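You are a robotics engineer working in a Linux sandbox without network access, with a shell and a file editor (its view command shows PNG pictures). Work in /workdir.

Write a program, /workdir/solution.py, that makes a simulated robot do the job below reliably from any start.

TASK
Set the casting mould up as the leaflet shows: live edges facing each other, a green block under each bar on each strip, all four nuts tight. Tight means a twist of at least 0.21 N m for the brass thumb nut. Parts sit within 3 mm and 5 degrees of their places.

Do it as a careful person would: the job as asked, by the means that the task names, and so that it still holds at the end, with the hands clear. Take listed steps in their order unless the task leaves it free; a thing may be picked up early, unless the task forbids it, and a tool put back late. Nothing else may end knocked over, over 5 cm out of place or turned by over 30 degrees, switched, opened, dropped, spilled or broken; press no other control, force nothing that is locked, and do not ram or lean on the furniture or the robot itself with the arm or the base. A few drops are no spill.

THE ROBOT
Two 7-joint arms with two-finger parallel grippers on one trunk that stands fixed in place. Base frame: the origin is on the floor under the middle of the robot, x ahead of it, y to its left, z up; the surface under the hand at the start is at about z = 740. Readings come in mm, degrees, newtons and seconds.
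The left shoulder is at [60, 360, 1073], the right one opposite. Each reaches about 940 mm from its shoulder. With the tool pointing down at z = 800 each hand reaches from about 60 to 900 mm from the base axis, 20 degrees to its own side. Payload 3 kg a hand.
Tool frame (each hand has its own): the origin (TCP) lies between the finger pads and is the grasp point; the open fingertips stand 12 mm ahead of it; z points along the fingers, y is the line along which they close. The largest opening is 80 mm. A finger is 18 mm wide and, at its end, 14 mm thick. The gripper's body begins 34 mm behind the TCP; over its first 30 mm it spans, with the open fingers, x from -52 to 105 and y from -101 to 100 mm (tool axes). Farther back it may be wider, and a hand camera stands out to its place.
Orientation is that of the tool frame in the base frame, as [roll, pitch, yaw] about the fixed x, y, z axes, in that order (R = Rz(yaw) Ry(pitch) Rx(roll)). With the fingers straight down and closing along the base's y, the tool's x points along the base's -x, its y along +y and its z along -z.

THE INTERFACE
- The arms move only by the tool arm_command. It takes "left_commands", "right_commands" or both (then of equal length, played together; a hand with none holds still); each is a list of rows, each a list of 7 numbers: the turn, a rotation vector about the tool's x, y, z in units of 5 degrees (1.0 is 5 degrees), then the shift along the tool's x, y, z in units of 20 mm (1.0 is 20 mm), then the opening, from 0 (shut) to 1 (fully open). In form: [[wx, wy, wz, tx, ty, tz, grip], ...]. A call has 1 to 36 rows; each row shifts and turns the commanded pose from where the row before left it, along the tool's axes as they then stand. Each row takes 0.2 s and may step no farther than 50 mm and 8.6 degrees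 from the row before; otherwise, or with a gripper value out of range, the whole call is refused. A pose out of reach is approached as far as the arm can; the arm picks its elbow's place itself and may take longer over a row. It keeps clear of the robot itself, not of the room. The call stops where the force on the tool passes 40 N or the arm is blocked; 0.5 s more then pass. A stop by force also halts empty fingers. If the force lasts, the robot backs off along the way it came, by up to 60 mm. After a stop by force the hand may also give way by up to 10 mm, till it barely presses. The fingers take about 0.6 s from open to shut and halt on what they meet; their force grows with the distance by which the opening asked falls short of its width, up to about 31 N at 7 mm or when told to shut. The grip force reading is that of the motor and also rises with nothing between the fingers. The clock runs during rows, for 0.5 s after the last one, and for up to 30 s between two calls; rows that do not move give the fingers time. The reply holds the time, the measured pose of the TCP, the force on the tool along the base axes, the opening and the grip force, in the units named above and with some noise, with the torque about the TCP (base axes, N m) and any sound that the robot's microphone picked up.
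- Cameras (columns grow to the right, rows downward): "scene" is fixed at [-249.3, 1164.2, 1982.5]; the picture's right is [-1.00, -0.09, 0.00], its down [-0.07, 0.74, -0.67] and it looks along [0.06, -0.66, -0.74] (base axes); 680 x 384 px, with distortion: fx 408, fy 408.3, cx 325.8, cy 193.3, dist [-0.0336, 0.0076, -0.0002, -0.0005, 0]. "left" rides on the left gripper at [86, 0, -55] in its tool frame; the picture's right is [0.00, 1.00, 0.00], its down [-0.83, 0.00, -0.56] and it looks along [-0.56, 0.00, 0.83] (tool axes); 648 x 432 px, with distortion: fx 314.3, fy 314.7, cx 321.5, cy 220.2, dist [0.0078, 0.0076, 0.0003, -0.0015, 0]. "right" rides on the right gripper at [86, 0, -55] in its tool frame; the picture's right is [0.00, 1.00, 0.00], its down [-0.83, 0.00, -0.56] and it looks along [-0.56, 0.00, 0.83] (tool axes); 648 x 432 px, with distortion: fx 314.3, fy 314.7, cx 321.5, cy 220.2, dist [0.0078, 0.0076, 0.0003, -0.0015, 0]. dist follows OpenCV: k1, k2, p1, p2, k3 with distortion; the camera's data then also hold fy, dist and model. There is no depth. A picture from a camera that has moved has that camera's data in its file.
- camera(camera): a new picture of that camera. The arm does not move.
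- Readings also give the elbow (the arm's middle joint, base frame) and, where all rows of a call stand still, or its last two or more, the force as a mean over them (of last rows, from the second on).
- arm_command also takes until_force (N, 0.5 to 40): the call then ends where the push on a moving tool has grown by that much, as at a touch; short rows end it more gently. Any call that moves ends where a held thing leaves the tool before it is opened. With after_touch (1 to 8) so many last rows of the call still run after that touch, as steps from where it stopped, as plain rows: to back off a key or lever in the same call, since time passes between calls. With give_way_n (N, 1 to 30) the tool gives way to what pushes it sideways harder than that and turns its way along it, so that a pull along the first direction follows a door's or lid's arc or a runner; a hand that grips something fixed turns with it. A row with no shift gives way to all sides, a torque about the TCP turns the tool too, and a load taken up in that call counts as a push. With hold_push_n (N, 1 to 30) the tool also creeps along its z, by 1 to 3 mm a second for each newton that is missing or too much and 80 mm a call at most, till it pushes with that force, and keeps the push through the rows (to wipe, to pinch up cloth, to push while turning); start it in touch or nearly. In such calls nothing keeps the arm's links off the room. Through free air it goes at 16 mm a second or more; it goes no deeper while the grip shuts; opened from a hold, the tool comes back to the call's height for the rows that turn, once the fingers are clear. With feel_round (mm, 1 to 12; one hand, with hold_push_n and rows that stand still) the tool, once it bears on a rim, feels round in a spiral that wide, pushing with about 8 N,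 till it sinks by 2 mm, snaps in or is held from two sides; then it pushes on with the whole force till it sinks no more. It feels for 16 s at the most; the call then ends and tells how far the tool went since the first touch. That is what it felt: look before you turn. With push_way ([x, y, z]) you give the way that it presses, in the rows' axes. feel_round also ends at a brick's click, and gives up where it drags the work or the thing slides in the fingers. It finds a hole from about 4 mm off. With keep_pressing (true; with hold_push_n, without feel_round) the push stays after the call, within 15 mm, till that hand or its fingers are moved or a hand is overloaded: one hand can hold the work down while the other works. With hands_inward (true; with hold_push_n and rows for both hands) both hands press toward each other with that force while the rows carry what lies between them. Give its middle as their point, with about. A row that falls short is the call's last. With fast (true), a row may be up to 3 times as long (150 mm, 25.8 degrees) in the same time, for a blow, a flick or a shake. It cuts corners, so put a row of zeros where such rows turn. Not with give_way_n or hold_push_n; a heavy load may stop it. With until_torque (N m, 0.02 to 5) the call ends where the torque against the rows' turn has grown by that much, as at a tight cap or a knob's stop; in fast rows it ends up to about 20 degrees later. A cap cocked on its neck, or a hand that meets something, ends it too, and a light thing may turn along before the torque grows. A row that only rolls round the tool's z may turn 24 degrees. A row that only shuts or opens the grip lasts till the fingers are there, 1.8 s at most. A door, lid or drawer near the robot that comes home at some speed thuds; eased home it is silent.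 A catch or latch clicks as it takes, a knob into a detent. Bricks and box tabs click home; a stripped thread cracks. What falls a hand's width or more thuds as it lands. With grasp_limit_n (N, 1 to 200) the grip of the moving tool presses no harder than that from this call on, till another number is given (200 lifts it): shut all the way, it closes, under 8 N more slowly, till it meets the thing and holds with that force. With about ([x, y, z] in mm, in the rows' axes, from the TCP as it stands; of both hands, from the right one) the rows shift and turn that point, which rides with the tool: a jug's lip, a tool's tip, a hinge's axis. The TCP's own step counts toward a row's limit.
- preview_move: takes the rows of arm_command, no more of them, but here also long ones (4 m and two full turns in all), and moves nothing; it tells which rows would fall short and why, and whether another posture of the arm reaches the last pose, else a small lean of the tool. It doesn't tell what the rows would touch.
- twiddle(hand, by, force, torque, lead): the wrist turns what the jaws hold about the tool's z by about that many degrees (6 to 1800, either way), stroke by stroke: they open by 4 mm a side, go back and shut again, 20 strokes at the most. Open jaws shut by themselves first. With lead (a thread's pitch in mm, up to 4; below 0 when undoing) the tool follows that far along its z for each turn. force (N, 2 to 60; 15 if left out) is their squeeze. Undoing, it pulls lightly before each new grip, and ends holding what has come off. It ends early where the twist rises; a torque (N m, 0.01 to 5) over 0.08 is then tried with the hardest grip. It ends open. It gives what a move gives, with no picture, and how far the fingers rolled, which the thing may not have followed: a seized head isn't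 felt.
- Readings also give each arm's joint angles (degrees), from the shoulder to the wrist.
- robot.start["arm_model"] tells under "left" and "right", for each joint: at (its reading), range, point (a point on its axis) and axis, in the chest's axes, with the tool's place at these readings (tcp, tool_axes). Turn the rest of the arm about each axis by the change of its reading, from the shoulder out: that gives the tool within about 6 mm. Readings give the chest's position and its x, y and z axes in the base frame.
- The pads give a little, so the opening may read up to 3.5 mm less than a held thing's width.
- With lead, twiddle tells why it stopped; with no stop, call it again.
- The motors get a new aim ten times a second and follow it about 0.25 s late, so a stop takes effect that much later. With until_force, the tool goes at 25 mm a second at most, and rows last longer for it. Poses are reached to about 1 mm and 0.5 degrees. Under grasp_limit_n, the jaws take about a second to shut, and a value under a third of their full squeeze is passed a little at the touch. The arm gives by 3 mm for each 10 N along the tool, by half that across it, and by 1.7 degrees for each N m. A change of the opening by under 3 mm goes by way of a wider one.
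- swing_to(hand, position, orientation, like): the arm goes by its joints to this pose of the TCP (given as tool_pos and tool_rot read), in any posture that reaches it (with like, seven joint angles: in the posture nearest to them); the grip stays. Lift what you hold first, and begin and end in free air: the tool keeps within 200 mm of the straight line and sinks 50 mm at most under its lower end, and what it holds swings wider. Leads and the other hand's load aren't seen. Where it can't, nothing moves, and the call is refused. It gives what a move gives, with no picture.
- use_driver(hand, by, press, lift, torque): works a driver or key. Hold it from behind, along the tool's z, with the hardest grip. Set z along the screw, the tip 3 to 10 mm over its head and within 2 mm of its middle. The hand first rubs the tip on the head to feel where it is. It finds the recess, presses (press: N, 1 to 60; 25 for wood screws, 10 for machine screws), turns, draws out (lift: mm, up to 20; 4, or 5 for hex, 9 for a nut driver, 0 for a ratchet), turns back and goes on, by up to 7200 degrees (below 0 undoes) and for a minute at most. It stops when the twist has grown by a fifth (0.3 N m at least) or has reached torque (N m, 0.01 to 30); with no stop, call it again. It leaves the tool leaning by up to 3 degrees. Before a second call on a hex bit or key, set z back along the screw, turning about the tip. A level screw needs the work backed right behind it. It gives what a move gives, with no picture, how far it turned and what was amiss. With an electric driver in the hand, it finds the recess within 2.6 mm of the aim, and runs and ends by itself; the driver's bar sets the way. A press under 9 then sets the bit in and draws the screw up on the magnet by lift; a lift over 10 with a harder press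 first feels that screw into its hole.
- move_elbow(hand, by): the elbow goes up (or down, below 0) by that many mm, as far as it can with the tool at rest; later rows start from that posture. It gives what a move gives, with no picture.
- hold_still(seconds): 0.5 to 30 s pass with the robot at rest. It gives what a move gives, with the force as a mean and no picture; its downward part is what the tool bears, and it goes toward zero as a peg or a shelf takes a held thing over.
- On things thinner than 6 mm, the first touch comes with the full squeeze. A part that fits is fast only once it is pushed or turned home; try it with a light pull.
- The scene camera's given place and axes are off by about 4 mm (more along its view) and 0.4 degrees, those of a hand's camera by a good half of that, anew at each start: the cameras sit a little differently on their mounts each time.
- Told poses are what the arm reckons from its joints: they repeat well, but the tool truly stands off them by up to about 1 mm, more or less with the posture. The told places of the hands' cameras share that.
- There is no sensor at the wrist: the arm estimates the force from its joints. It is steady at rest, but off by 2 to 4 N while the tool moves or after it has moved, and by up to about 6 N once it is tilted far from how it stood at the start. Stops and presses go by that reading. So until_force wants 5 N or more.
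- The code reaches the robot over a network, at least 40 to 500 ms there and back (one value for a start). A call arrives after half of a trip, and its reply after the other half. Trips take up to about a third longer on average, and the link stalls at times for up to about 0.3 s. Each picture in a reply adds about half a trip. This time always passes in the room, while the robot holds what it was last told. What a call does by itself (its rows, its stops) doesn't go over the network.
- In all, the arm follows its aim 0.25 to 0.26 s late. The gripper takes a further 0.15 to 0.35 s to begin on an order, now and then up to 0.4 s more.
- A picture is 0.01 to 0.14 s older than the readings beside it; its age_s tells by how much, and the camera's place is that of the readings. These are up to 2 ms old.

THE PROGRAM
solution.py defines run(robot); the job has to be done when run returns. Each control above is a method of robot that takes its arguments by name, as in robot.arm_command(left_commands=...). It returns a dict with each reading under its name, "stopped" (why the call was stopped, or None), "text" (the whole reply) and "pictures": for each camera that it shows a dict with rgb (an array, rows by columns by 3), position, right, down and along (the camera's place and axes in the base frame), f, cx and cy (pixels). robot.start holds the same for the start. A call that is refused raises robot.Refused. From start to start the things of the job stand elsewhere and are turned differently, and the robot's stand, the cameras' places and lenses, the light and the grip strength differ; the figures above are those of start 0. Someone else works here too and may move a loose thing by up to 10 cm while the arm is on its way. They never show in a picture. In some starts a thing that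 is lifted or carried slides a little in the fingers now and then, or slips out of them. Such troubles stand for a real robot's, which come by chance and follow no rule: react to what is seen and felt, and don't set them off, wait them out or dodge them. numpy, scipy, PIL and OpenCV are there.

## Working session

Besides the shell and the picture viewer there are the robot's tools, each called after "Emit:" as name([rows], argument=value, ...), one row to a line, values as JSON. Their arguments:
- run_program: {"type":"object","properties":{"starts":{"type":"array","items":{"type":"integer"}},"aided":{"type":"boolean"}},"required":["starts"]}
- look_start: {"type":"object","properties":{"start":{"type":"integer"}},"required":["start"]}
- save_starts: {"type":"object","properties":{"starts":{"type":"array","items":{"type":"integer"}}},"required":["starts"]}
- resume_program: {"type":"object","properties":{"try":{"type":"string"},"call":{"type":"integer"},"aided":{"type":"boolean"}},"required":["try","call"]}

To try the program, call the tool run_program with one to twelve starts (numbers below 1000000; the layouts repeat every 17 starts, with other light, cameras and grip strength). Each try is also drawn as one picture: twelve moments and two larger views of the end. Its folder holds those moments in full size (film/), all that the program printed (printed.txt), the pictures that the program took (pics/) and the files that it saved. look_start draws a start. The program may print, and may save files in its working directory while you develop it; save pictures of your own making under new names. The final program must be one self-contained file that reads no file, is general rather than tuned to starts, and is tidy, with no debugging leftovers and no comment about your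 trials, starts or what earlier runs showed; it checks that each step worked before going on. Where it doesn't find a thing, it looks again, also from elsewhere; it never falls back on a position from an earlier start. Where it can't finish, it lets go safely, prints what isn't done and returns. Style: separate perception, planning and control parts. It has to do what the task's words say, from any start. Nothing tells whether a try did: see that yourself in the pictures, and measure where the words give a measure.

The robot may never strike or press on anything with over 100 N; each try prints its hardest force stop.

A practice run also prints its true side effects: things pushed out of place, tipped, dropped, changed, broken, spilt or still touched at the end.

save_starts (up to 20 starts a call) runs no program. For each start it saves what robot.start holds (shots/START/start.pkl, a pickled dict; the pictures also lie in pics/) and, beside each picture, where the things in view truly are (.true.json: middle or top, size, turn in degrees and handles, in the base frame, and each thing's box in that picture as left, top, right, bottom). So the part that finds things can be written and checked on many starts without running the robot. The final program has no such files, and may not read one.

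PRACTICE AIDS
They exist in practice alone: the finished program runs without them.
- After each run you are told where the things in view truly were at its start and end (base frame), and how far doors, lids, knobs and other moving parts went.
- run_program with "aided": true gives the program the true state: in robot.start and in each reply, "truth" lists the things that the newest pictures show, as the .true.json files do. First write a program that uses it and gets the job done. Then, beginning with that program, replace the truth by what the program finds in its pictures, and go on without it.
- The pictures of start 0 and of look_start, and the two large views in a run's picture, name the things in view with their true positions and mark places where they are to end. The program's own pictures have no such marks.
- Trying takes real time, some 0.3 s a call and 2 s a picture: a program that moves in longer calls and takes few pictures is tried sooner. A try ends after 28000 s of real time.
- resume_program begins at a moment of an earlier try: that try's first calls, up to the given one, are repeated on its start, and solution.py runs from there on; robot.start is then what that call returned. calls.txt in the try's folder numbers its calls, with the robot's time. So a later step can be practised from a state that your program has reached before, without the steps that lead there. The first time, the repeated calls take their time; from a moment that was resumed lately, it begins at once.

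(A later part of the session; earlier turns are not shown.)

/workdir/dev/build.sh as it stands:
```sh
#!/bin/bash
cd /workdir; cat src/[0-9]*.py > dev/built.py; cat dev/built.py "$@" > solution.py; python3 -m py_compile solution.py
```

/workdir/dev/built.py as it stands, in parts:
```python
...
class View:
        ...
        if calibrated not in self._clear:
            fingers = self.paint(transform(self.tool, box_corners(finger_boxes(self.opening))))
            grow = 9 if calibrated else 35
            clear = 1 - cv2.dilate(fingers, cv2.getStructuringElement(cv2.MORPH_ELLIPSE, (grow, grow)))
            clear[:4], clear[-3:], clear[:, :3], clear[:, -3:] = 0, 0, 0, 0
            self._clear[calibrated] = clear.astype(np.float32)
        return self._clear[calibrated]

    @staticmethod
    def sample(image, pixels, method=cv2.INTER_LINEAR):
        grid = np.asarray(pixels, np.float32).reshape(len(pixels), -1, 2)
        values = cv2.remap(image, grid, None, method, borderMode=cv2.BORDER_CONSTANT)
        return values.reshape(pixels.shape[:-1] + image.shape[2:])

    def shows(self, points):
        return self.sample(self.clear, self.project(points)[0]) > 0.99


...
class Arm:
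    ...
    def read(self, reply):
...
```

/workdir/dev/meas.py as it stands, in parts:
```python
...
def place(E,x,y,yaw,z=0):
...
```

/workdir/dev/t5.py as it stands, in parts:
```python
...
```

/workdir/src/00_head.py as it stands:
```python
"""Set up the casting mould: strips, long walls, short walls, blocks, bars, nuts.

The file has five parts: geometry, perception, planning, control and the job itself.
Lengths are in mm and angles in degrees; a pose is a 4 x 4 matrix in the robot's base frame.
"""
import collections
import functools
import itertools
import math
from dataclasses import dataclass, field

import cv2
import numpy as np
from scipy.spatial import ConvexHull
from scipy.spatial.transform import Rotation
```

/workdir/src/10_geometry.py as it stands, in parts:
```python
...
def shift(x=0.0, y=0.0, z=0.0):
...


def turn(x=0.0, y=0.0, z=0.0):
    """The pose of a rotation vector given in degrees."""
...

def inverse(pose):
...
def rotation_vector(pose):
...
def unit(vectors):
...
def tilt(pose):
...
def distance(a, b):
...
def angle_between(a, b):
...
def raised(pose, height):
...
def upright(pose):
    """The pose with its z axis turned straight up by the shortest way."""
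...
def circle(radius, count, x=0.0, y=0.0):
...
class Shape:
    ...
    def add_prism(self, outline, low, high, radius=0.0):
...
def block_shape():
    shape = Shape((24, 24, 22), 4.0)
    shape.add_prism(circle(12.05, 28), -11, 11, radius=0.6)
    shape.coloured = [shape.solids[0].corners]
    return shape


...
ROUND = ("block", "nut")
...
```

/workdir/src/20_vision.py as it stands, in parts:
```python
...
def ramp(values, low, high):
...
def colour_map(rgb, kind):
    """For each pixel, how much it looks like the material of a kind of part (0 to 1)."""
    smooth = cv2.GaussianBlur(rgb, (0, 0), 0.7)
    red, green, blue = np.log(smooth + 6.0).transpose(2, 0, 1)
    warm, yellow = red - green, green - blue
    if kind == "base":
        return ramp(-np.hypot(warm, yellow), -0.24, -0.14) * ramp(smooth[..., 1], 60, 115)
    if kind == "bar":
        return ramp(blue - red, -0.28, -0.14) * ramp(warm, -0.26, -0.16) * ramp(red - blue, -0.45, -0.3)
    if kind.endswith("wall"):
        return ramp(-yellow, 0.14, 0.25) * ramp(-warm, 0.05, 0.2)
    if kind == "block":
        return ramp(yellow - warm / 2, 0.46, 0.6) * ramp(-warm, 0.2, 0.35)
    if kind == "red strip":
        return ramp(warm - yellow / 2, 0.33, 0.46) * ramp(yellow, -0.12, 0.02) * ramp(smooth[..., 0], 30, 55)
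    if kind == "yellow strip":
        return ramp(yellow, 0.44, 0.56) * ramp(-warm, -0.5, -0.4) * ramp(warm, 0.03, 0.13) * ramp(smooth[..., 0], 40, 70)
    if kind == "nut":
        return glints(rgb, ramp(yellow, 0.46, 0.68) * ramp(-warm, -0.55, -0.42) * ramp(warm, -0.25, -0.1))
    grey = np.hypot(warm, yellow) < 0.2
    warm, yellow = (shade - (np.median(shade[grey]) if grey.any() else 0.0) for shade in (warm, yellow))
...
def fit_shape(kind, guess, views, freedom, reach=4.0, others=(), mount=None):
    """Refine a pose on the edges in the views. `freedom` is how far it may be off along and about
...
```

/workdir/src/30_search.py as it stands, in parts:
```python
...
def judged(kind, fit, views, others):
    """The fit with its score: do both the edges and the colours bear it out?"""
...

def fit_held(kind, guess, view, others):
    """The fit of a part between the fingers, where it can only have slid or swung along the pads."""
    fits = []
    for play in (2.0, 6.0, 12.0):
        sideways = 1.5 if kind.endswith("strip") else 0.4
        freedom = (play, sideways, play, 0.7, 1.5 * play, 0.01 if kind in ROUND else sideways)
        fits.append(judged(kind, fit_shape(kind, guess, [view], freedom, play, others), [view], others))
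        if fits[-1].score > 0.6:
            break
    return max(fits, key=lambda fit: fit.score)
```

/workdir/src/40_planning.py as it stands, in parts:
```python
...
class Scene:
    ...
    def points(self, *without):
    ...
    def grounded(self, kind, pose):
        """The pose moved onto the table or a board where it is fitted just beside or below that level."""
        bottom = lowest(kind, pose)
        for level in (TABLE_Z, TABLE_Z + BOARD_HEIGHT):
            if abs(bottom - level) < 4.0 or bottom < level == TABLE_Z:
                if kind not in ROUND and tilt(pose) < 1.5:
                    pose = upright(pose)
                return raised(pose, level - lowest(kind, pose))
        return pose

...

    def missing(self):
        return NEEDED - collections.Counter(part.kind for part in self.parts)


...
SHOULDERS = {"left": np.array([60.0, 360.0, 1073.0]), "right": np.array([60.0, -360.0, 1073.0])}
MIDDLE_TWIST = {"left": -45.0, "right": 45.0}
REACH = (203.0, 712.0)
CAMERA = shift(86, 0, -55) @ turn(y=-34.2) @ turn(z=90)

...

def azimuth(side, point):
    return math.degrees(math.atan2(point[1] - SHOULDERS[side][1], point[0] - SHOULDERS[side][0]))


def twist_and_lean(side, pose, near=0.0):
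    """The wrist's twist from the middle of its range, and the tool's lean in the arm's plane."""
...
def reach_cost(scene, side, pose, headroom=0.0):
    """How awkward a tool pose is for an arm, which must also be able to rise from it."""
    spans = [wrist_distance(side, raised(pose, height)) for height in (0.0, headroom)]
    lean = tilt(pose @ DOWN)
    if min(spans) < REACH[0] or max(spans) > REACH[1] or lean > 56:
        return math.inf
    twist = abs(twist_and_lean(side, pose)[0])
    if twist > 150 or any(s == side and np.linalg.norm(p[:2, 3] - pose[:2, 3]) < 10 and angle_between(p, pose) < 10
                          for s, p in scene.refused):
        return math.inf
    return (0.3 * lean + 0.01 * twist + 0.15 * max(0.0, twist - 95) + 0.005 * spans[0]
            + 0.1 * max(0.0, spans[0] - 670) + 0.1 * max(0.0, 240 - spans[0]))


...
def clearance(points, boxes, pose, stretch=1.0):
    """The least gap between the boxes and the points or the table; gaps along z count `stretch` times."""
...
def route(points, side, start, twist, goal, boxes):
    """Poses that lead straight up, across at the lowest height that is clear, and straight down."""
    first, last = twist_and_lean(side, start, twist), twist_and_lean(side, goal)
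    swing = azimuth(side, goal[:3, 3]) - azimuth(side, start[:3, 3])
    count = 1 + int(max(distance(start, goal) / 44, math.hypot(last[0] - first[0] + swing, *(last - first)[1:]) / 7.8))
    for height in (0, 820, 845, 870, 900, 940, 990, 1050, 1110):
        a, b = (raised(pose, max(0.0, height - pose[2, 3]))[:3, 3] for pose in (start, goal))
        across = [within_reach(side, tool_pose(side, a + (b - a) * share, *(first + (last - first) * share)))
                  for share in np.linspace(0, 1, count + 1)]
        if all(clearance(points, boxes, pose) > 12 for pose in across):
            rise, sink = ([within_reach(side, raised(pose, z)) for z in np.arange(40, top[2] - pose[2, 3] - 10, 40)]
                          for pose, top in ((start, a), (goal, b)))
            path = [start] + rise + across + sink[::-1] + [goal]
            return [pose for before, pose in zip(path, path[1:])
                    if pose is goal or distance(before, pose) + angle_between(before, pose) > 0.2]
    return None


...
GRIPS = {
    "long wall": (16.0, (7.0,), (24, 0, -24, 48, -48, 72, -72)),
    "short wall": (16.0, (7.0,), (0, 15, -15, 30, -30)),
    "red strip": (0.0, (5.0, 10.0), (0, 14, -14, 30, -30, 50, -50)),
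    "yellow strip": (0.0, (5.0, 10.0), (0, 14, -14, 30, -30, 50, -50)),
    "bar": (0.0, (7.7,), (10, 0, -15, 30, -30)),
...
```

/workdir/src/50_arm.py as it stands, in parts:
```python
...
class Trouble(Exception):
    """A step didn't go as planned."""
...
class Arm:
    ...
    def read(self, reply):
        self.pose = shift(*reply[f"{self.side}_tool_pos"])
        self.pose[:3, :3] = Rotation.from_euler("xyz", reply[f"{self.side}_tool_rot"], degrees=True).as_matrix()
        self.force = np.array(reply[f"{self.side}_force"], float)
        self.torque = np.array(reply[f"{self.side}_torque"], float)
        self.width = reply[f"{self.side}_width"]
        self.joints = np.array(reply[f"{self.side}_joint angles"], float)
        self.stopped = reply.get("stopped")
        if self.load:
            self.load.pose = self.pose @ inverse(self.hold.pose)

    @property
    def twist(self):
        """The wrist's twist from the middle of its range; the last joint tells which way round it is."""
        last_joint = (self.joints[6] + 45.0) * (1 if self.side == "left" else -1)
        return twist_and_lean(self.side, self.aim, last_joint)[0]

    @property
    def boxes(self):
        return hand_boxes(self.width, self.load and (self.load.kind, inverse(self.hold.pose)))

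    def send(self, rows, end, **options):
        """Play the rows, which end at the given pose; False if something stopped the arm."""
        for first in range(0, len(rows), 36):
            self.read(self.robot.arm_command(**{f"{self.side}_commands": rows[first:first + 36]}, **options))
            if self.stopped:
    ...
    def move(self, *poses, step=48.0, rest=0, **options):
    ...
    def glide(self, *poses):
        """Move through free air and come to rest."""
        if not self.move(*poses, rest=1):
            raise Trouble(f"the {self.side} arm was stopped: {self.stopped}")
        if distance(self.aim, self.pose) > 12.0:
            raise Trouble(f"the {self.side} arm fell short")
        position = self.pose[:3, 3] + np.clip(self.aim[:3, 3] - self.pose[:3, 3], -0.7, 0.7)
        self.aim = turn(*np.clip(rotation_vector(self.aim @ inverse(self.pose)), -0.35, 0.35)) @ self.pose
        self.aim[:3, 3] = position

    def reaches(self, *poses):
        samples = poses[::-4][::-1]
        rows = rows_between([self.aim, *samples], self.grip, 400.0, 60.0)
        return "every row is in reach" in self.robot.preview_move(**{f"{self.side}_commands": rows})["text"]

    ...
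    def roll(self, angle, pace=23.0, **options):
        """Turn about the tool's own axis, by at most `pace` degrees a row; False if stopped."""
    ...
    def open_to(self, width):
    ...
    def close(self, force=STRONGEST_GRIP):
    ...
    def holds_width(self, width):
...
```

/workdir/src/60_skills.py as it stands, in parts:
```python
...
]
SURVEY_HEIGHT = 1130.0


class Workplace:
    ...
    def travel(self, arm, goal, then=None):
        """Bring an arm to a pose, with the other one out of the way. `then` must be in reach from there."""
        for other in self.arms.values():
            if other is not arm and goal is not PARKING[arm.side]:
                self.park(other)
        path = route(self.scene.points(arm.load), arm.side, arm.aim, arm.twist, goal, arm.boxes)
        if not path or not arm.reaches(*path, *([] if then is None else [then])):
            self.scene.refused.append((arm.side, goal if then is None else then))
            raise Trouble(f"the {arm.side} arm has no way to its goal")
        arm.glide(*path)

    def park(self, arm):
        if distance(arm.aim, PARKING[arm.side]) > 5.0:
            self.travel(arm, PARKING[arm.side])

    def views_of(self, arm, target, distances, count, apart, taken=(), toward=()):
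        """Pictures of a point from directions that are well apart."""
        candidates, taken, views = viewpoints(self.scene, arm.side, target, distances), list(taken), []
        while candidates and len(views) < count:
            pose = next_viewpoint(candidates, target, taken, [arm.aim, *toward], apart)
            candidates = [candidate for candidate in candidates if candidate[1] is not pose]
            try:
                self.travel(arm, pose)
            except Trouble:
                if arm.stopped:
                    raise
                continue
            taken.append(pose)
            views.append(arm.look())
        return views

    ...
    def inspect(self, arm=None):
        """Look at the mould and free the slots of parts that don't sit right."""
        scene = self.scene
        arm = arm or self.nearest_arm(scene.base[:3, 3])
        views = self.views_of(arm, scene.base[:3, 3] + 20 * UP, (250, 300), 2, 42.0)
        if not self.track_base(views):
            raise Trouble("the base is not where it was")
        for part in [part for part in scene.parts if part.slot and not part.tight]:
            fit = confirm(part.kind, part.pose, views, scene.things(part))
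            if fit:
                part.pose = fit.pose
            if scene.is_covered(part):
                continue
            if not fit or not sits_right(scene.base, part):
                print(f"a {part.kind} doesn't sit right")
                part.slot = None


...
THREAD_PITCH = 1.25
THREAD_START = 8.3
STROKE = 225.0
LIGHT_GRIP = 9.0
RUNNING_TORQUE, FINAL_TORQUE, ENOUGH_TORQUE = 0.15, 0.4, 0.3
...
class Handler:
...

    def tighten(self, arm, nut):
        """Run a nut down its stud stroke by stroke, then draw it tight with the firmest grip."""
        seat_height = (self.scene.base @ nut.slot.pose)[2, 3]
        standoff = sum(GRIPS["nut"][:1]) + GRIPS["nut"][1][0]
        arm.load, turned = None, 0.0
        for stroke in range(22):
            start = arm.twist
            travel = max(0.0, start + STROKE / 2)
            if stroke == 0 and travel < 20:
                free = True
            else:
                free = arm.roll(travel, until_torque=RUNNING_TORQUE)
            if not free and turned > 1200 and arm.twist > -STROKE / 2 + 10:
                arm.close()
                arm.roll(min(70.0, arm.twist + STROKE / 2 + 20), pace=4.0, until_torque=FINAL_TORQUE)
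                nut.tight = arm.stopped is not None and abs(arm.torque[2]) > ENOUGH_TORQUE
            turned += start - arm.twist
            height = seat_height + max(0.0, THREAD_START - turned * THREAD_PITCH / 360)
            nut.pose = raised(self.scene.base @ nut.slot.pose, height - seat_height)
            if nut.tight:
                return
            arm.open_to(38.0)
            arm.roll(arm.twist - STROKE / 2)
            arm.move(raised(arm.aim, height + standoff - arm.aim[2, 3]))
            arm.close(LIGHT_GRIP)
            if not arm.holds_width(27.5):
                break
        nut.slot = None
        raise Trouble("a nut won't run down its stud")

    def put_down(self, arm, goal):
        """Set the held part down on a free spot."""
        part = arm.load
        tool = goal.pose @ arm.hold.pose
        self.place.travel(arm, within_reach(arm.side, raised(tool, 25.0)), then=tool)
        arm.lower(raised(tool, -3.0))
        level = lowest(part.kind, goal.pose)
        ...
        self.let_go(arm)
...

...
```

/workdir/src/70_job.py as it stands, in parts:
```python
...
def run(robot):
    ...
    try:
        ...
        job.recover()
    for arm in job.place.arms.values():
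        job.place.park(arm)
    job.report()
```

```bash
cd /workdir && cat > /tmp/a.py <<'E'
import numpy as np
from PIL import Image
import cv2
for f in ('runs/019_start9/pics/282_left.png',):
    a=cv2.GaussianBlur(np.array(Image.open(f).convert('RGB')).astype(np.float32),(0,0),0.7)
    for y in range(272,380,5): print(y,a[y,315].round(), a[y,345].round(), a[y,265].round())
E
python3 /tmp/a.py; python3 - <<'E'
import numpy as np,math
L1,L2=math.hypot(316,82.5),math.hypot(384,82.5)
for z in (760,800,850,900,1000,1080):
  row=[]
  for r in (260,300,350,400,500,600,700,780):
    wr,wz=r-88,z+207-1073; d=math.hypot(wr,wz)
    if d>L1+L2 or d<200: row.append('   --   '); continue
    el=math.atan2(wz,wr); A=math.acos((L1**2+d*d-L2**2)/(2*L1*d)); B=math.acos((L2**2+d*d-L1**2)/(2*L2*d))
    q2=90-math.degrees(el+A+math.atan2(82.5,316)); fore=math.degrees(el-B-math.atan2(82.5,384))
    row.append(f'{q2:4.0f}/{90+fore:3.0f}')
  print(z,row)
E
```

```text
272 [161. 126.  55.] [184. 147.  66.] [86. 64. 30.]
277 [36. 65. 35.] [195. 152.  69.] [214. 163.  77.]
282 [28. 66. 39.] [193. 145.  68.] [208. 155.  71.]
287 [29. 66. 39.] [145. 117.  62.] [229. 179.  81.]
292 [28. 66. 39.] [43. 54. 30.] [238. 191.  87.]
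297 [29. 66. 39.] [37. 55. 34.] [211. 163.  73.]
302 [30. 65. 40.] [35. 52. 32.] [187. 140.  65.]
307 [29. 65. 38.] [32. 50. 30.] [138. 105.  66.]
312 [29. 64. 38.] [30. 46. 27.] [37. 39. 36.]
317 [29. 65. 38.] [30. 45. 27.] [31. 33. 33.]
322 [29. 65. 38.] [28. 43. 26.] [31. 33. 33.]
327 [36. 75. 46.] [26. 42. 24.] [30. 32. 33.]
332 [30. 64. 39.] [25. 40. 22.] [31. 35. 34.]
337 [27. 61. 35.] [20. 48. 26.] [31. 34. 34.]
342 [28. 61. 36.] [22. 49. 28.] [31. 34. 33.]
347 [28. 60. 36.] [25. 53. 32.] [31. 33. 34.]
352 [28. 61. 36.] [24. 50. 31.] [29. 32. 32.]
357 [25. 54. 32.] [22. 45. 28.] [37. 39. 39.]
362 [20. 37. 24.] [16. 31. 21.] [35. 37. 36.]
367 [19. 31. 22.] [ 95. 132. 111.] [29. 30. 30.]
372 [20. 31. 23.] [130. 155. 142.] [21. 24. 23.]
377 [ 99. 105. 107.] [163. 172. 169.] [20. 22. 22.]
760 ['  14/-10', '  15/ -5', '  17/  1', '  21/  6', '  28/ 17', '  38/ 28', '  52/ 41', '  69/ 57']
800 ['   --   ', '   3/  4', '   8/  8', '  12/ 13', '  22/ 21', '  33/ 31', '  47/ 44', '  64/ 59']
850 ['   --   ', ' -11/ 17', '  -4/ 19', '   2/ 21', '  15/ 28', '  27/ 36', '  42/ 48', '  59/ 62']
900 ['   --   ', ' -24/ 31', ' -15/ 30', '  -6/ 30', '   8/ 35', '  22/ 42', '  37/ 53', '  55/ 66']
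1000 [' -53/ 60', ' -42/ 54', ' -30/ 50', ' -20/ 49', '  -3/ 50', '  13/ 55', '  30/ 64', '  52/ 78']
1080 [' -57/ 74', ' -47/ 69', ' -36/ 65', ' -26/ 62', '  -8/ 62', '   9/ 65', '  28/ 74', '   --   ']
```

```bash
cd /workdir && python3 - <<'E'
import re
def sub(f,a,b,n=1):
    s=open(f).read(); assert s.count(a)>=1,(f,a); open(f,'w').write(s.replace(a,b) if n==0 else s.replace(a,b,n))
# colours
sub('src/20_vision.py',"    red, green, blue = np.log(smooth + 6.0).transpose(2, 0, 1)\n",
"    haze = 4.0 if kind == \"block\" else -6.0\n    red, green, blue = np.log(np.maximum(smooth - haze, 4.0)).transpose(2, 0, 1)\n")
sub('src/20_vision.py',"return ramp(yellow - warm / 2, 0.46, 0.6) * ramp(-warm, 0.2, 0.35)","return ramp(yellow - warm / 2, 0.52, 0.66) * ramp(-warm, 0.24, 0.4) * ramp(smooth[..., 1], 18, 26)")
sub('src/10_geometry.py',"shape.add_prism(circle(12.05, 28), -11, 11, radius=0.6)","shape.add_prism(circle(12.05, 28), -11, 11, radius=1.2)")
s=open('src/30_search.py').read()
s=s[:s.index('def fit_held')]+'''def fit_held(kind, guess, view, others):
    """The fit of a part between the fingers. It is taken to have slid or swung along the pads
    only where that fits clearly better."""
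    sideways = 1.5 if kind.endswith("strip") else 0.4
    best = None
    for play, reach in ((0.6, 2.0), (4.0, 4.0), (8.0, 8.0), (14.0, 14.0)):
        freedom = (play, sideways, play, 0.7, 1.5 * play, 0.01 if kind in ROUND else sideways)
        fit = judged(kind, fit_shape(kind, guess, [view], freedom, reach, others), [view], others)
        if best is None or fit.score > best.score + 0.12:
            best = fit
        if best.score > 0.7:
            break
    return best
'''
open('src/30_search.py','w').write(s)
E
dev/build.sh; python3 dev/t5.py; cat dev/tdet.py; (python3 dev/tdet.py 1 2 3 4 5 6 7 8 > /tmp/d1.txt &  python3 dev/tdet.py 9 10 11 12 13 14 15 16 > /tmp/d2.txt; wait); cat /tmp/d1.txt /tmp/d2.txt | cut -c1-200 | head -80
```

```text
2 0.8394160583941607 0.8394160583941607 26 (np.float64(0.9207451525738451), np.float64(0.0)) [ 0.48  0.2  10.32] [-0.48  0.2  -0.72 -0.12  2.29  0.  ]
6 0.8394160583941607 0.8394160583941607 26 (np.float64(0.9207451525738451), np.float64(0.0)) [ 0.49  0.19 10.31] [-0.49  0.19 -0.71 -0.11  2.35  0.  ]
2 0.7348484848484849 0.7348484848484849 23 (np.float64(0.9085632261874361), np.float64(0.0)) [1.1  0.21 9.94] [-1.1   0.21 -0.34  0.01  2.63 -0.  ]
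6 0.7348484848484849 0.7348484848484849 23 (np.float64(0.9090274894609096), np.float64(0.0)) [1.09 0.22 9.96] [-1.09  0.22 -0.36  0.03  2.72 -0.  ]
import sys,pickle,time
from data import *
cal=pickle.load(open('/workdir/dev/cal.pkl','rb'))
COUNT={'long wall':2,'short wall':2,'red strip':1,'yellow strip':1,'bar':2,'block':4,'nut':4}
def one(s):
    vs,m,T=survey(s); sv=vs[:8]; out=[]
    t=time.time()
    plan=Plan((180,-660),(1020,860),5.0)
    b=search('base',sv,plan,[],2,levels=(TABLE_Z,))
    tb=[P for k,P,_ in T if k=='base'][0]
    out.append(f'== {s} base '+' '.join(f'{distance(f.pose,tb):.1f}/{f.score:.2f}' for f in b)+f' t={time.time()-t:.1f}')
    for h in m: m[h].correction=cal[s][h]; m[h].calibrated=True
    known=[('base',b[0].pose)]
    plan=Plan((180,-660),(1020,860),3.0)
    for k,n in COUNT.items():
        t=time.time()
        fs=search(k,sv,plan,known,n+EXTRA)
        line=f'  {k:12s} t={time.time()-t:.1f} '
        for i,f in enumerate(fs):
            c=[(distance(f.pose,P),wrap(heading(f.pose)-heading(P),360 if k in('long wall','red strip','yellow strip') else 180),tl) for kk,P,tl in T if kk==k]
            d,a,tl=min(c) if c else (999,0,0)
            line+=('|| ' if i==n else '| ')+(f'{f.score:.2f} d{d:.1f} '+(f'a{a:.0f} ' if k not in ROUND else '') if d<30 else f'{f.score:.2f} @{f.pose[:3,3].round()} ')+(f't{tilt(f.pose):.0f}/{tl} ' if max(tl*(d<30),tilt(f.pose))>4 else '')
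        if len(fs)<n: line+=' MISSING'
        known+=[(k,f.pose) for f in fs[:n]]
        out.append(line)
    pickle.dump(known,open(f'/tmp/known{s}.pkl','wb'))
    return '\n'.join(out)
EXTRA=1
if __name__=='__main__':
    from multiprocessing import Pool
    ss=[int(a) for a in sys.argv[1:]] or sorted(SURV)
    with Pool(2) as p:
        for o in p.imap(one,ss): print(o,flush=True)
== 1 base 3.8/0.83 t=0.8
  long wall    t=4.3 | 0.80 d1.0 a0 | 0.62 d0.9 a0 
  short wall   t=2.5 | 0.88 d2.1 a0 | 0.82 d1.6 a0 
  red strip    t=4.6 | 0.75 d0.5 a-0 
  yellow strip t=4.4 | 0.79 d2.0 a0 t5/0 
  bar          t=7.0 | 0.97 d0.5 a-1 | 0.89 d1.3 a-0 || 0.59 @[750. 793. 751.] 
  block        t=2.6 | 0.91 d2.1 | 0.85 d1.5 | 0.83 d0.2 | 0.81 d2.0 
  nut          t=2.3 | 0.96 d1.8 | 0.95 @[442. 371. 756.] | 0.91 d1.8 | 0.88 d1.5 
== 2 base 2.4/0.75 566.4/0.32 t=1.7
  long wall    t=5.7 | 0.72 d1.1 a0 | 0.64 d1.0 a-0 
  short wall   t=2.7 | 0.88 d0.8 a-0 t7/8 | 0.57 d1.2 a-0 
  red strip    t=3.2 | 0.79 d0.5 a0 
  yellow strip t=5.0 | 0.79 d0.6 a0 
  bar          t=9.8 | 0.96 d0.7 a0 | 0.81 d0.7 a0 || 0.56 @[731. 703. 756.] 
  block        t=1.1 | 0.95 d1.5 | 0.95 d0.4 | 0.91 d7.8 | 0.90 d0.6 
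  nut          t=0.9 | 0.97 d2.0 | 0.96 d1.2 | 0.93 d1.4 | 0.93 d1.2 
== 3 base 1.7/0.78 603.5/0.49 t=1.9
  long wall    t=3.7 | 0.58 d3.5 a-0 | 0.50 d3.8 a-0 
  short wall   t=3.3 | 0.84 d4.8 a-0 | 0.78 d3.7 a-0 
  red strip    t=4.4 | 0.71 d1.2 a0 
  yellow strip t=4.6 | 0.90 d1.1 a0 
  bar          t=8.8 | 0.98 d1.2 a0 | 0.97 d1.3 a0 || 0.71 @[ 838. -473.  758.] 
  block        t=3.3 | 0.96 d2.3 | 0.96 d1.0 | 0.96 d2.5 | 0.88 d2.7 
  nut          t=4.2 | 0.92 @[502. 493. 746.] | 0.92 d2.2 | 0.92 d2.5 t54/54 | 0.90 d2.7 
== 4 base 2.9/0.65 826.4/0.55 t=1.8
  long wall    t=7.2 | 0.57 d1.1 a-0 | 0.55 d1.2 a-0 
  short wall   t=3.5 | 0.95 d1.3 a0 | 0.58 d0.5 a0 
  red strip    t=6.0 | 0.67 d1.5 a-0 
  yellow strip t=5.2 | 0.81 d2.3 a0 
  bar          t=7.8 | 0.98 d2.5 a-0 | 0.83 d2.8 a0 || 0.61 @[996.  22. 757.] 
  block        t=1.9 | 0.98 d2.0 | 0.93 d1.5 | 0.92 d1.8 | 0.89 d1.4 t23/28 
  nut          t=2.5 | 0.93 d1.2 | 0.92 d2.1 | 0.92 d1.8 | 0.89 d1.3 
== 5 base 4.6/0.66 554.3/0.44 t=1.8
  long wall    t=6.1 | 0.67 d0.7 a0 | 0.55 d0.7 a-0 
  short wall   t=3.7 | 0.87 d2.0 a-0 | 0.79 d0.5 a-0 t6/6 
  red strip    t=5.9 | 0.78 d1.0 a0 
  yellow strip t=5.3 | 0.72 d1.1 a0 
  bar          t=10.6 | 0.92 d0.9 a-0 | 0.87 d1.1 a-0 || 0.67 @[ 862. -424.  755.] 
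  block        t=1.3 | 0.97 d0.4 | 0.95 d0.9 | 0.94 d1.0 | 0.93 d0.9 
  nut          t=1.1 | 0.96 d1.2 t5/0 | 0.94 d1.1 t4/0 | 0.93 d1.2 | 0.90 d0.9 t13/13 
== 6 base 0.5/0.88 t=1.4
  long wall    t=4.8 | 0.56 d1.4 a0 | 0.55 d1.2 a0 || 0.30 @[294. 643. 760.] 
  short wall   t=2.4 | 0.81 d1.0 a-0 t7/7 | 0.78 d1.5 a0 
  red strip    t=3.7 | 0.68 d0.6 a-0 
  yellow strip t=2.2 | 0.58 d3.7 a2 
  bar          t=9.1 | 0.96 d0.6 a0 | 0.85 d0.6 a-0 || 0.51 @[694. 787. 758.] 
  block        t=4.2 | 0.93 d0.6 | 0.92 d0.4 | 0.82 d0.8 | 0.66 d0.3 
  nut          t=4.8 | 0.93 @[274. 438. 747.] | 0.89 d1.3 t4/0 | 0.87 d1.2 | 0.76 d1.5 t33/40 
== 7 base 3.6/0.85 682.8/0.43 t=1.3
  long wall    t=6.7 | 0.79 d1.3 a-0 | 0.70 d1.4 a0 
  short wall   t=2.4 | 0.91 d0.9 a0 | 0.64 d2.9 a0 
  red strip    t=3.1 | 0.73 d1.7 a-0 
  yellow strip t=5.5 | 0.69 d2.0 a0 
  bar          t=9.5 | 0.98 d2.5 a-0 | 0.92 d2.3 a-0 || 0.65 @[680. 788. 756.] 
  block        t=0.7 | 0.94 d1.8 | 0.92 d1.2 | 0.91 d1.2 | 0.90 d1.0 
  nut          t=2.3 | 0.96 d4.7 t12/0 | 0.93 d1.1 | 0.89 d1.4 | 0.89 d2.7 
== 8 base 1.0/0.70 726.3/0.33 t=1.6
  long wall    t=5.3 | 0.66 d1.1 a0 | 0.58 d1.1 a0 
  short wall   t=2.7 | 0.77 d1.1 a-1 | 0.56 d1.6 a0 
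  red strip    t=4.7 | 0.73 d0.6 a0 
  yellow strip t=4.3 | 0.82 d0.8 a0 
  bar          t=9.2 | 0.97 d1.0 a0 | 0.96 d1.1 a0 || 0.55 @[727. 858. 751.] 
  block        t=2.8 | 0.98 d0.4 | 0.96 d0.3 t90/90 | 0.94 d1.5 | 0.90 d0.9 
  nut          t=1.8 | 0.96 d0.8 | 0.93 d1.5 | 0.91 d1.2 | 0.87 d0.7 
== 9 base 2.9/0.51 749.7/0.37 t=1.6
  long wall    t=6.1 | 0.69 d0.4 a0 | 0.53 d0.5 a0 
  short wall   t=3.7 | 0.89 d1.2 a0 | 0.76 d1.1 a0 
  red strip    t=5.8 | 0.80 d1.7 a0 
  yellow strip t=5.1 | 0.76 d1.2 a0 
  bar          t=11.9 | 0.86 d1.7 a0 | 0.82 d1.6 a0 || 0.59 @[334. 252. 751.] 
  block        t=1.1 | 0.96 d1.2 | 0.95 d1.9 | 0.91 d0.7 | 0.89 d1.8 
  nut          t=2.0 | 0.95 @[728. 538. 748.] t4/0 | 0.93 d7.7 | 0.89 d1.5 | 0.89 d1.7 t13/14 
== 10 base 2.0/0.93 726.7/0.34 t=1.4
  long wall    t=5.2 | 0.76 d1.9 a0 | 0.65 d1.4 a-0 || 0.33 @[536. 630. 770.] 
  short wall   t=3.4 | 0.95 d2.5 a0 | 0.94 d1.8 a0 
  red strip    t=4.2 | 0.71 d1.3 a0 
  yellow strip t=5.3 | 0.69 d0.9 a0 
  bar          t=10.0 | 0.92 d1.6 a-0 | 0.86 d0.8 a-0 || 0.59 @[ 869. -423.  754.] 
  block        t=2.0 | 0.98 d1.8 | 0.96 d3.0 | 0.93 d1.1 | 0.87 d1.1 
  nut          t=4.5 | 0.95 d1.6 | 0.93 d6.9 t5/0 | 0.93 d1.2 | 0.87 d2.2 t5/0 || 0.56 @[972. 231. 755.] t54/0 
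```

View /tmp/m0.png

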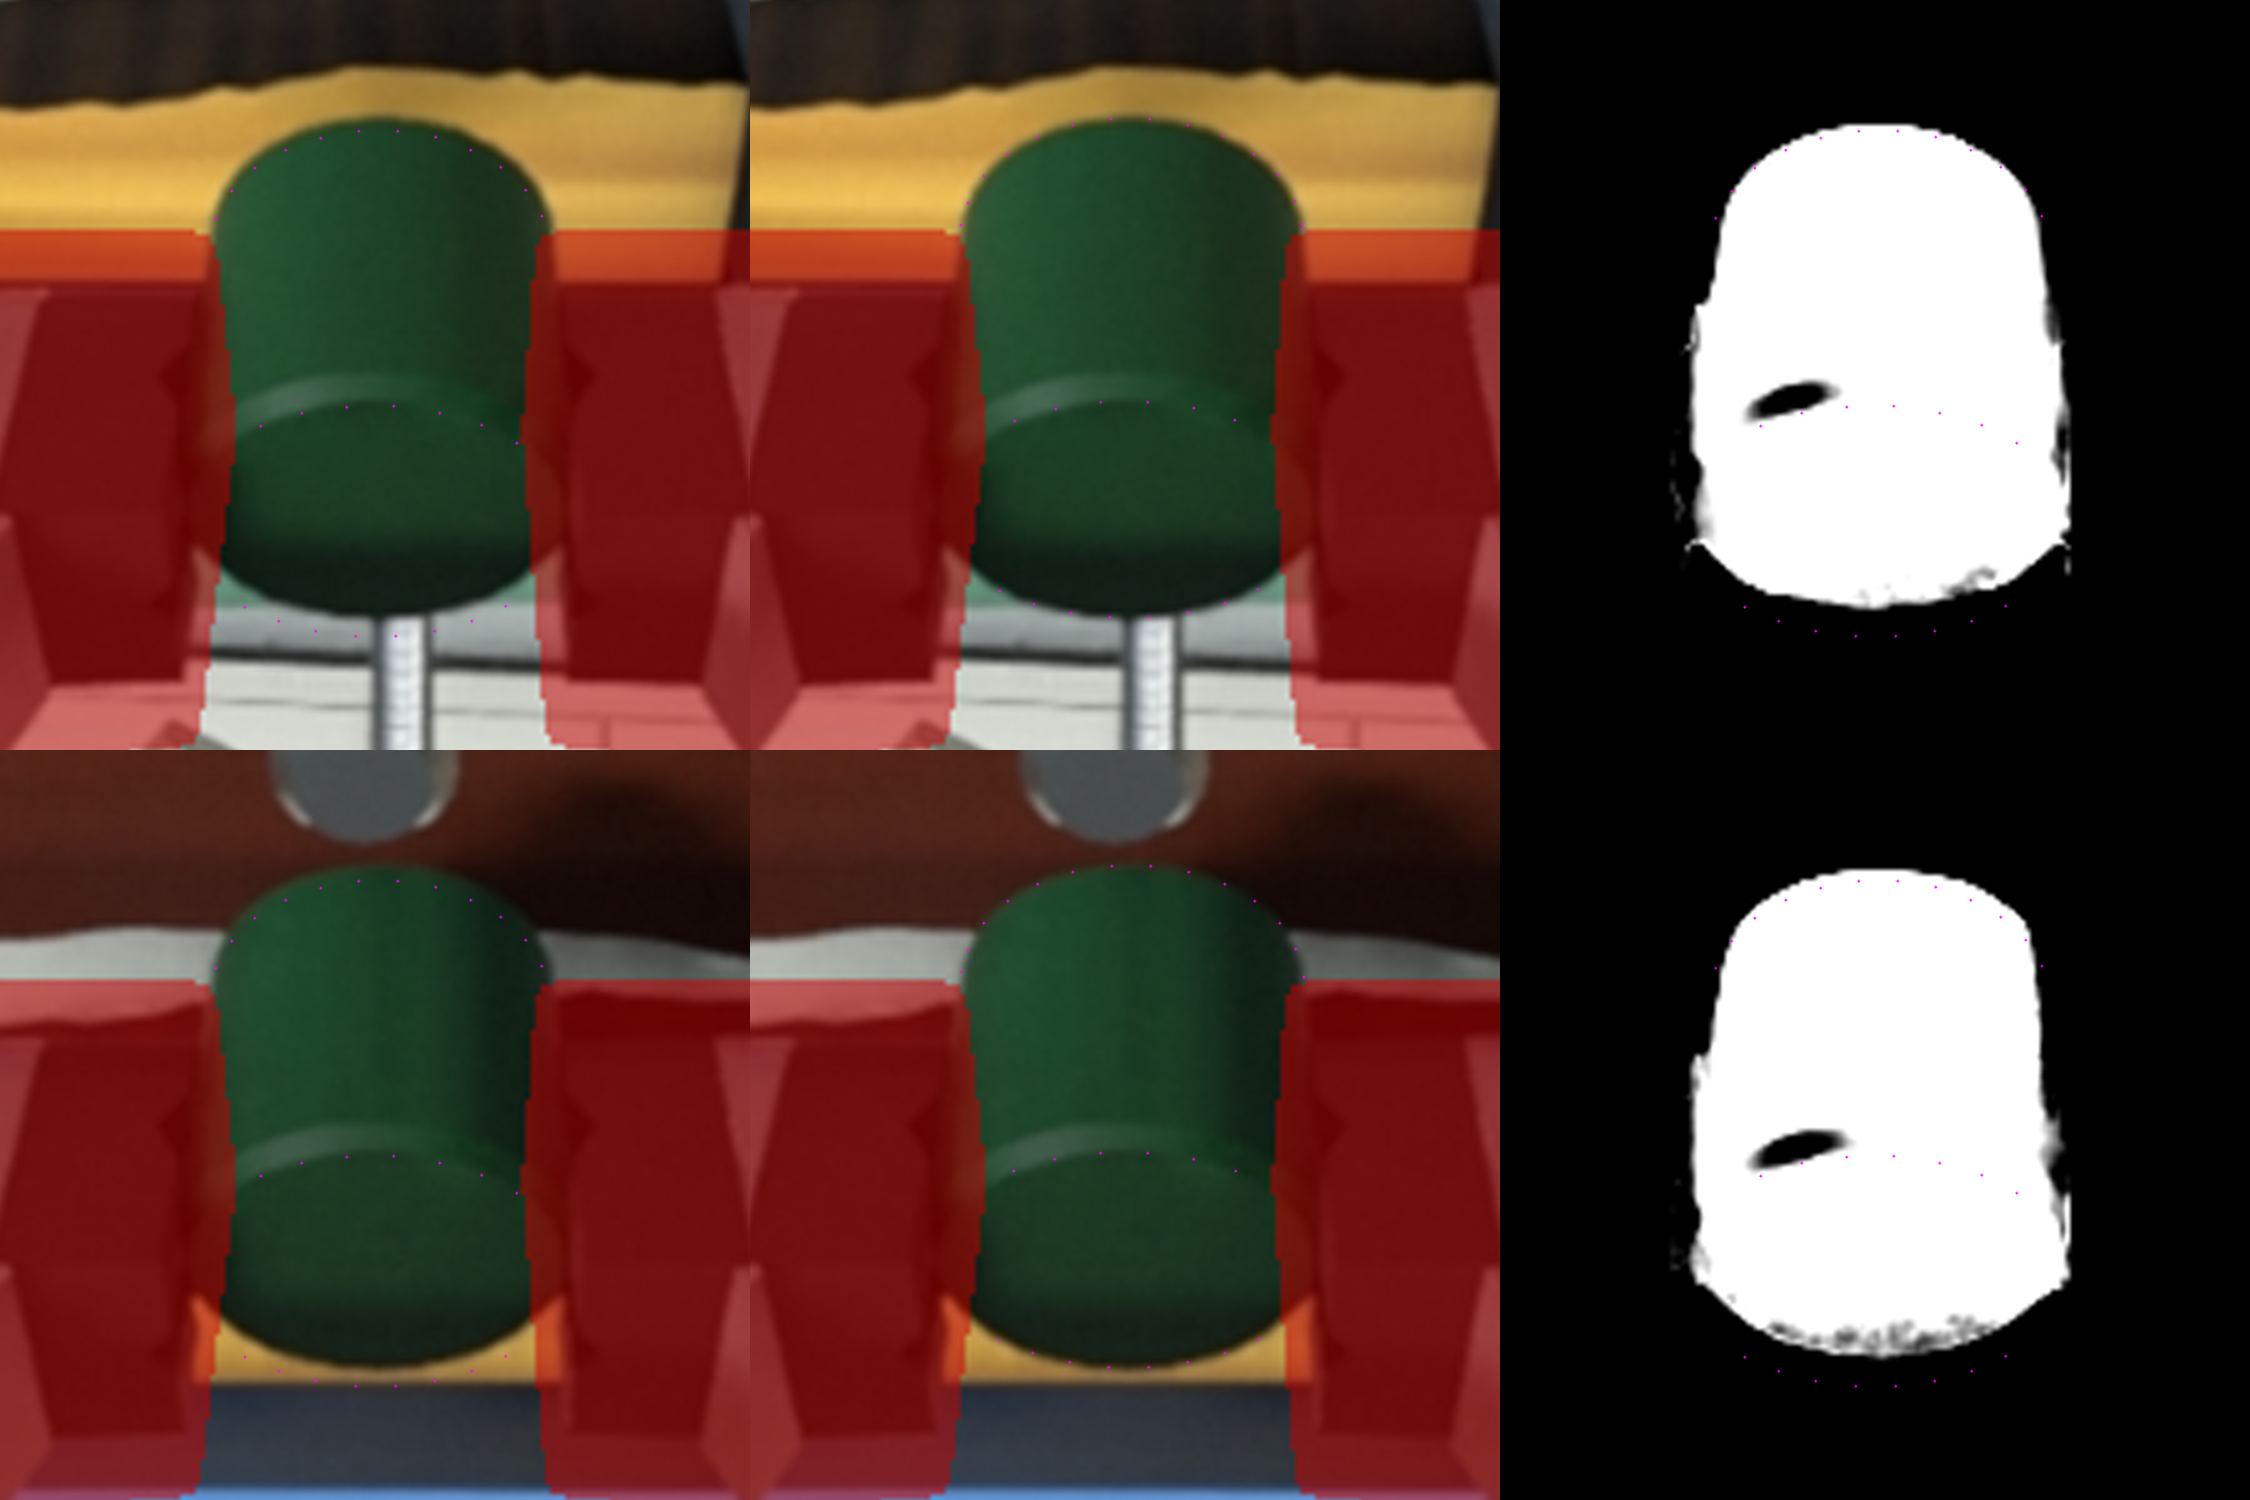

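```bash
cd /workdir && grep -h "block\|MISS" /tmp/d2.txt | cut -c1-120; cat > dev/edit.py <<'E'
def sub(f,a,b):
    f='/workdir/src/'+f if not f.startswith('/') else f
    s=open(f).read(); assert s.count(a)==1,(f,s.count(a),a); open(f,'w').write(s.replace(a,b))
def between(f,a,b,new):
    """replace from the start of a up to the start of b (b=None: to the end)"""
    f='/workdir/src/'+f if not f.startswith('/') else f
    s=open(f).read(); assert s.count(a)==1,(f,s.count(a),a); i=s.index(a); j=len(s) if b is None else s.index(b,i+1)
    open(f,'w').write(s[:i]+new+s[j:])
E
python3 - <<'E'
import sys; sys.path.insert(0,'/workdir/dev')
from edit import *
P='40_planning.py'
sub(P,'''                if kind not in ROUND and tilt(pose) < 1.5:
                    pose = upright(pose)''','''                if kind not in ROUND and tilt(pose) < 3.0 and abs(pose[2, 0]) * SHAPES[kind].size[0] < 3.0:
                    pose = upright(pose)''')
sub(P,'''def azimuth(side, point):''','''def wrist_swivel(side, pose):
    """About how far the forearm must turn about its own axis to give the tool its sideways lean.
    This grows without bound as the tool comes in line with the forearm."""
    axis = pose[:3, 2]
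    flange = pose[:3, 3] - 207.0 * axis - SHOULDERS[side]
    wrist = flange - 88.0 * unit(flange - (flange @ axis) * axis)
    outward, span = unit(wrist * (1, 1, 0)), np.linalg.norm(wrist)
    corner = math.acos(np.clip((FOREARM ** 2 + span ** 2 - UPPER_ARM ** 2) / (2 * FOREARM * span), -1, 1))
    bend = 78.0 + math.degrees(math.asin(wrist[2] / span) - corner - math.atan2(axis @ outward, -axis[2]))
    sideways = math.degrees(math.asin(abs(axis[0] * outward[1] - axis[1] * outward[0])))
    return 180.0 if bend < -22 else math.degrees(math.atan2(max(0.0, sideways - 3), max(1.0, bend + 8)))


def azimuth(side, point):''')
sub(P,'REACH = (203.0, 712.0)\n','UPPER_ARM, FOREARM = 326.6, 392.8\nREACH = (203.0, 712.0)\nMOST_SWIVEL = 50.0\n')
sub(P,'''    twist = abs(twist_and_lean(side, pose)[0])
    if twist > 150 or any(s == side and np.linalg.norm(p[:2, 3] - pose[:2, 3]) < 10 and angle_between(p, pose) < 10
                          for s, p in scene.refused):
        return math.inf
    return (0.3 * lean + 0.01 * twist''','''    swivel = wrist_swivel(side, pose)
    twist = abs(twist_and_lean(side, pose)[0]) + 0.7 * swivel
    if swivel > MOST_SWIVEL or twist > 150 or scene.was_refused(side, pose):
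        return math.inf
    return (0.3 * lean + 0.1 * swivel + 0.01 * twist''')
sub(P,'''    def missing(self):''','''    def was_refused(self, side, pose):
        return any(side == tried_side and distance(tried, pose) < 12 and angle_between(tried, pose) < 10
                   for tried_side, tried in self.refused)

    def missing(self):''')
sub(P,"if all(clearance(points, boxes, pose) > 12 for pose in across):","if all(clearance(points, boxes, pose) > 12 and wrist_swivel(side, pose) < steady for pose in across):")
sub(P,"    for height in (0, 820, 845","    steady = max(MOST_SWIVEL, wrist_swivel(side, start)) + 10\n    for height in (0, 820, 845")
sub(P,'''"red strip": (0.0, (5.0, 10.0), (0, 14, -14, 30, -30, 50, -50)),
    "yellow strip": (0.0, (5.0, 10.0), (0, 14, -14, 30, -30, 50, -50)),''','''"red strip": (0.0, (5.0, 10.5, 14.0), (22, 34, 8, -8, -24, 50, -40)),
    "yellow strip": (0.0, (5.0, 10.5, 14.0), (22, 34, 8, -8, -24, 50, -40)),''')
A='50_arm.py'
sub(A,'''        self.stopped = reply.get("stopped")
''','''        self.stopped = reply.get("stopped")
        self.short = "out of reach" in reply.get("text", "")
''')
between(A,'        if distance(self.aim, self.pose) > 12.0:','    def reaches','''        if distance(self.aim, self.pose) > 6.0 or angle_between(self.aim, self.pose) > 4.0:
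            raise Trouble(f"the {self.side} arm fell short")
        if not self.short:
            position = self.pose[:3, 3] + np.clip(self.aim[:3, 3] - self.pose[:3, 3], -0.7, 0.7)
            self.aim = turn(*np.clip(rotation_vector(self.aim @ inverse(self.pose)), -0.35, 0.35)) @ self.pose
            self.aim[:3, 3] = position

    def swing(self, pose):
        """Go by the joints to a pose high in the air, with the elbow up and the wrist unwound."""
        angles = Rotation.from_matrix(pose[:3, :3]).as_euler("xyz", degrees=True)
        posture = [-azimuth(self.side, pose[:3, 3]), -15, 0, 135, 0, 60, 0]
        self.read(self.robot.swing_to(hand=self.side, position=pose[:3, 3].tolist(), orientation=angles.tolist(),
                                      like=posture))
        self.aim = self.pose

''')
sub(A,'''    @property
    def boxes(self):''','''    @property
    def contorted(self):
        """Whether the elbow or the forearm has swung far round, or the tool has not followed its aim."""
        return abs(self.joints[2]) > 100 or abs(self.joints[4]) > 110 or distance(self.aim, self.pose) > 6.0

    @property
    def boxes(self):''')
S='60_skills.py'
sub(S,'''        path = route(self.scene.points(arm.load)''','''        if arm.contorted:
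            self.unwind(arm)
        path = route(self.scene.points(arm.load)''')
sub(S,'''    def park(self, arm):''','''    @staticmethod
    def unwind(arm):
        """Rise well clear of the bench and take up the usual posture again."""
        arm.move(raised(arm.aim, max(0.0, SWING_HEIGHT - arm.pose[2, 3])), step=25.0)
        if arm.pose[2, 3] < SWING_HEIGHT - 90:
            raise Trouble(f"the {arm.side} arm can't rise")
        arm.swing(shift(*np.clip(arm.pose[:2, 3], 420, 560)[:1], arm.pose[1, 3], SWING_HEIGHT + 40) @ DOWN)

    def park(self, arm):''')
sub(S,"SURVEY_HEIGHT = 1130.0\n","SURVEY_HEIGHT = 1130.0\nSWING_HEIGHT = 1020.0\n")
sub(S,'''        if fit:
            part.pose = fit.pose
        return bool(fit)''','''        if fit:
            part.pose = self.scene.grounded(part.kind, fit.pose)
        return bool(fit)''')
sub(S,'''                if arm.stopped:
                    raise
                continue''','''                if arm.stopped or arm.contorted:
                    raise
                continue''')
between(S,'    def tighten(self','    def put_down','''    def tighten(self, arm, nut):
        """Run a nut down its stud stroke by stroke, then draw it tight with the firmest grip."""
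        seat = self.scene.base @ nut.slot.pose
        standoff = GRIPS["nut"][0] + GRIPS["nut"][1][0]
        arm.load, turned = None, 0.0
        for stroke in range(MOST_STROKES):
            start = arm.twist
            free = arm.roll(max(1.0, start + STROKE / 2), until_torque=RUNNING_TORQUE)
            if not free and turned > 1200:
                arm.close()
                slack = arm.torque[2]
                held = not arm.roll(min(70.0, arm.twist + STROKE / 2 + 35), pace=4.0, until_torque=FINAL_TORQUE)
                nut.tight = held and arm.torque[2] - slack > ENOUGH_TORQUE
            turned += start - arm.twist
            nut.pose = raised(seat, 0.0 if nut.tight else max(0.0, THREAD_START - turned * THREAD_PITCH / 360))
            if nut.tight:
                return
            arm.open_to(38.0)
            arm.roll(arm.twist - STROKE / 2)
            arm.move(raised(arm.aim, nut.pose[2, 3] + standoff - arm.aim[2, 3]))
            arm.close(LIGHT_GRIP)
            if not arm.holds_width(27.5):
                break
        nut.slot = None
        raise Trouble("a nut won't run down its stud")

''')
sub(S,"STROKE = 225.0\n","STROKE, MOST_STROKES = 225.0, 22\n")
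J='70_job.py'
sub(J,'''    for arm in job.place.arms.values():
        job.place.park(arm)
''','''    for arm in job.place.arms.values():
        with contextlib.suppress(Trouble, robot.Refused):
            job.place.park(arm)
''')
sub('00_head.py','import collections\n','import collections\nimport contextlib\n')
E
cat dev/tplan.py; grep -n "torque\|Tz" runs/01[5-8]*/printed.txt | head -40 | cut -c1-220
```

```text
  block        t=1.1 | 0.96 d1.2 | 0.95 d1.9 | 0.91 d0.7 | 0.89 d1.8 
  block        t=2.0 | 0.98 d1.8 | 0.96 d3.0 | 0.93 d1.1 | 0.87 d1.1 
  block        t=3.4 | 0.89 d1.2 | 0.82 d0.8 | 0.82 d0.9 | 0.79 d0.7 
  block        t=1.5 | 0.94 d0.7 | 0.94 d7.4 | 0.93 d0.4 | 0.88 d0.8 
  block        t=2.9 | 0.95 d1.3 | 0.94 d0.8 t90/90 | 0.93 d0.6 | 0.91 d0.6 
  block        t=2.6 | 0.95 d1.6 | 0.95 d0.7 | 0.93 d1.1 | 0.87 d6.6 t89/90 || 0.65 @[962. -54. 751.] t42/0 
  block        t=1.2 | 0.97 d2.2 | 0.96 d0.9 | 0.96 d1.1 | 0.93 d0.6 
  block        t=0.9 | 0.95 d1.4 | 0.93 d2.2 | 0.92 d1.8 | 0.84 d2.6 
from show import *
import time
from multiprocessing import Pool
def scene_of(s):
    vs,T,known=prep(s); sc=Scene(); B=known[0][1]
    if B[0,1]<0: B=B@turn(z=180)
    B[2,3]=758; sc.base=B; sc.parts=[Part(k,P) for k,P in known[1:]]; sc.bench=Bench(vs[:8],Plan((180,-660),(1100,860),4.0),known)
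    for p in sc.parts:
        p.pose=sc.grounded(p.kind,p.pose)
    return sc
def one(s):
    sc=scene_of(s); out=[f'== {s} base {sc.base[:3,3]} {heading(sc.base):.0f}']
    for step in STEPS:
        for it in range(9):
            slots=sc.open_slots(step)
            if not slots: break
            parts=[p for p in sc.parts if not p.slot and p.kind in [x.kind for x in slots]]
            t=time.time(); tr=plan_next(sc,parts,slots); t=time.time()-t
            if not tr:
                out.append(f'  NO PLAN {[(p.kind,p.pose[:3,3].round(),round(tilt(p.pose))) for p in parts]} {t:.1f}s')
                for x in slots:
                    p=[p for p in parts if not p.slot and p.kind==x.kind]
                    if p: p[0].slot=x; p[0].pose=sc.base@x.pose
                break
            a=twist_and_lean(tr.side,tr.grasp); b=twist_and_lean(tr.side,tr.goal.pose@tr.hold.pose)
            if tr.cost>LIM or not tr.goal.slot or t>3:
                out.append(f'  {tr.part.kind:12s} {tr.part.pose[:3,3].round()} t{tilt(tr.part.pose):.0f} {tr.side:5s} hold {tr.hold.pose[:3,3].round()} p{tr.hold.pitch:.0f} c {tr.hold.cost:.0f}+{tr.source.cost:.0f}+{tr.goal.cost:.0f} play {tr.source.opening-tr.hold.width:.0f} {a.round()} {b.round()} '+('' if tr.goal.slot else f'STAGE {tr.goal.pose[:3,3].round()} t{tilt(tr.goal.pose):.0f}')+f' {t:.1f}s')
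            tr.part.slot=tr.goal.slot; tr.part.pose=tr.goal.pose if tr.goal.slot else upright(tr.goal.pose)
            if not tr.goal.slot: tr.part.pose=raised(tr.part.pose,lowest(tr.part.kind,tr.goal.pose)-lowest(tr.part.kind,tr.part.pose))
    return '\n'.join(out)
LIM=22
if __name__=='__main__':
    print(CAMERA.round(2))
    with Pool(2) as p:
        for o in p.imap(one,[int(a) for a in sys.argv[1:]] or range(1,17)): print(o,flush=True)
runs/016_start1/printed.txt:11:t: 218.1 | fingers rolled: 216.0 | strokes: 4 | stopped: the twist at the wrist rose to the torque asked for
runs/016_start1/printed.txt:12:twiddle err [-6.5  4.2 -1.3] [  0.25  -0.6  -73.7 ] F [ 0.1 -0.6  0. ] T [ 0.07 -0.02  0.05] w 43.2 the twist at the wrist rose to the torque asked for
runs/017_start1/printed.txt:11:left_torque: [-0.16, 0.03, -0.05]
runs/017_start1/printed.txt:20:right_torque: [0.11, -0.15, -0.04]
```

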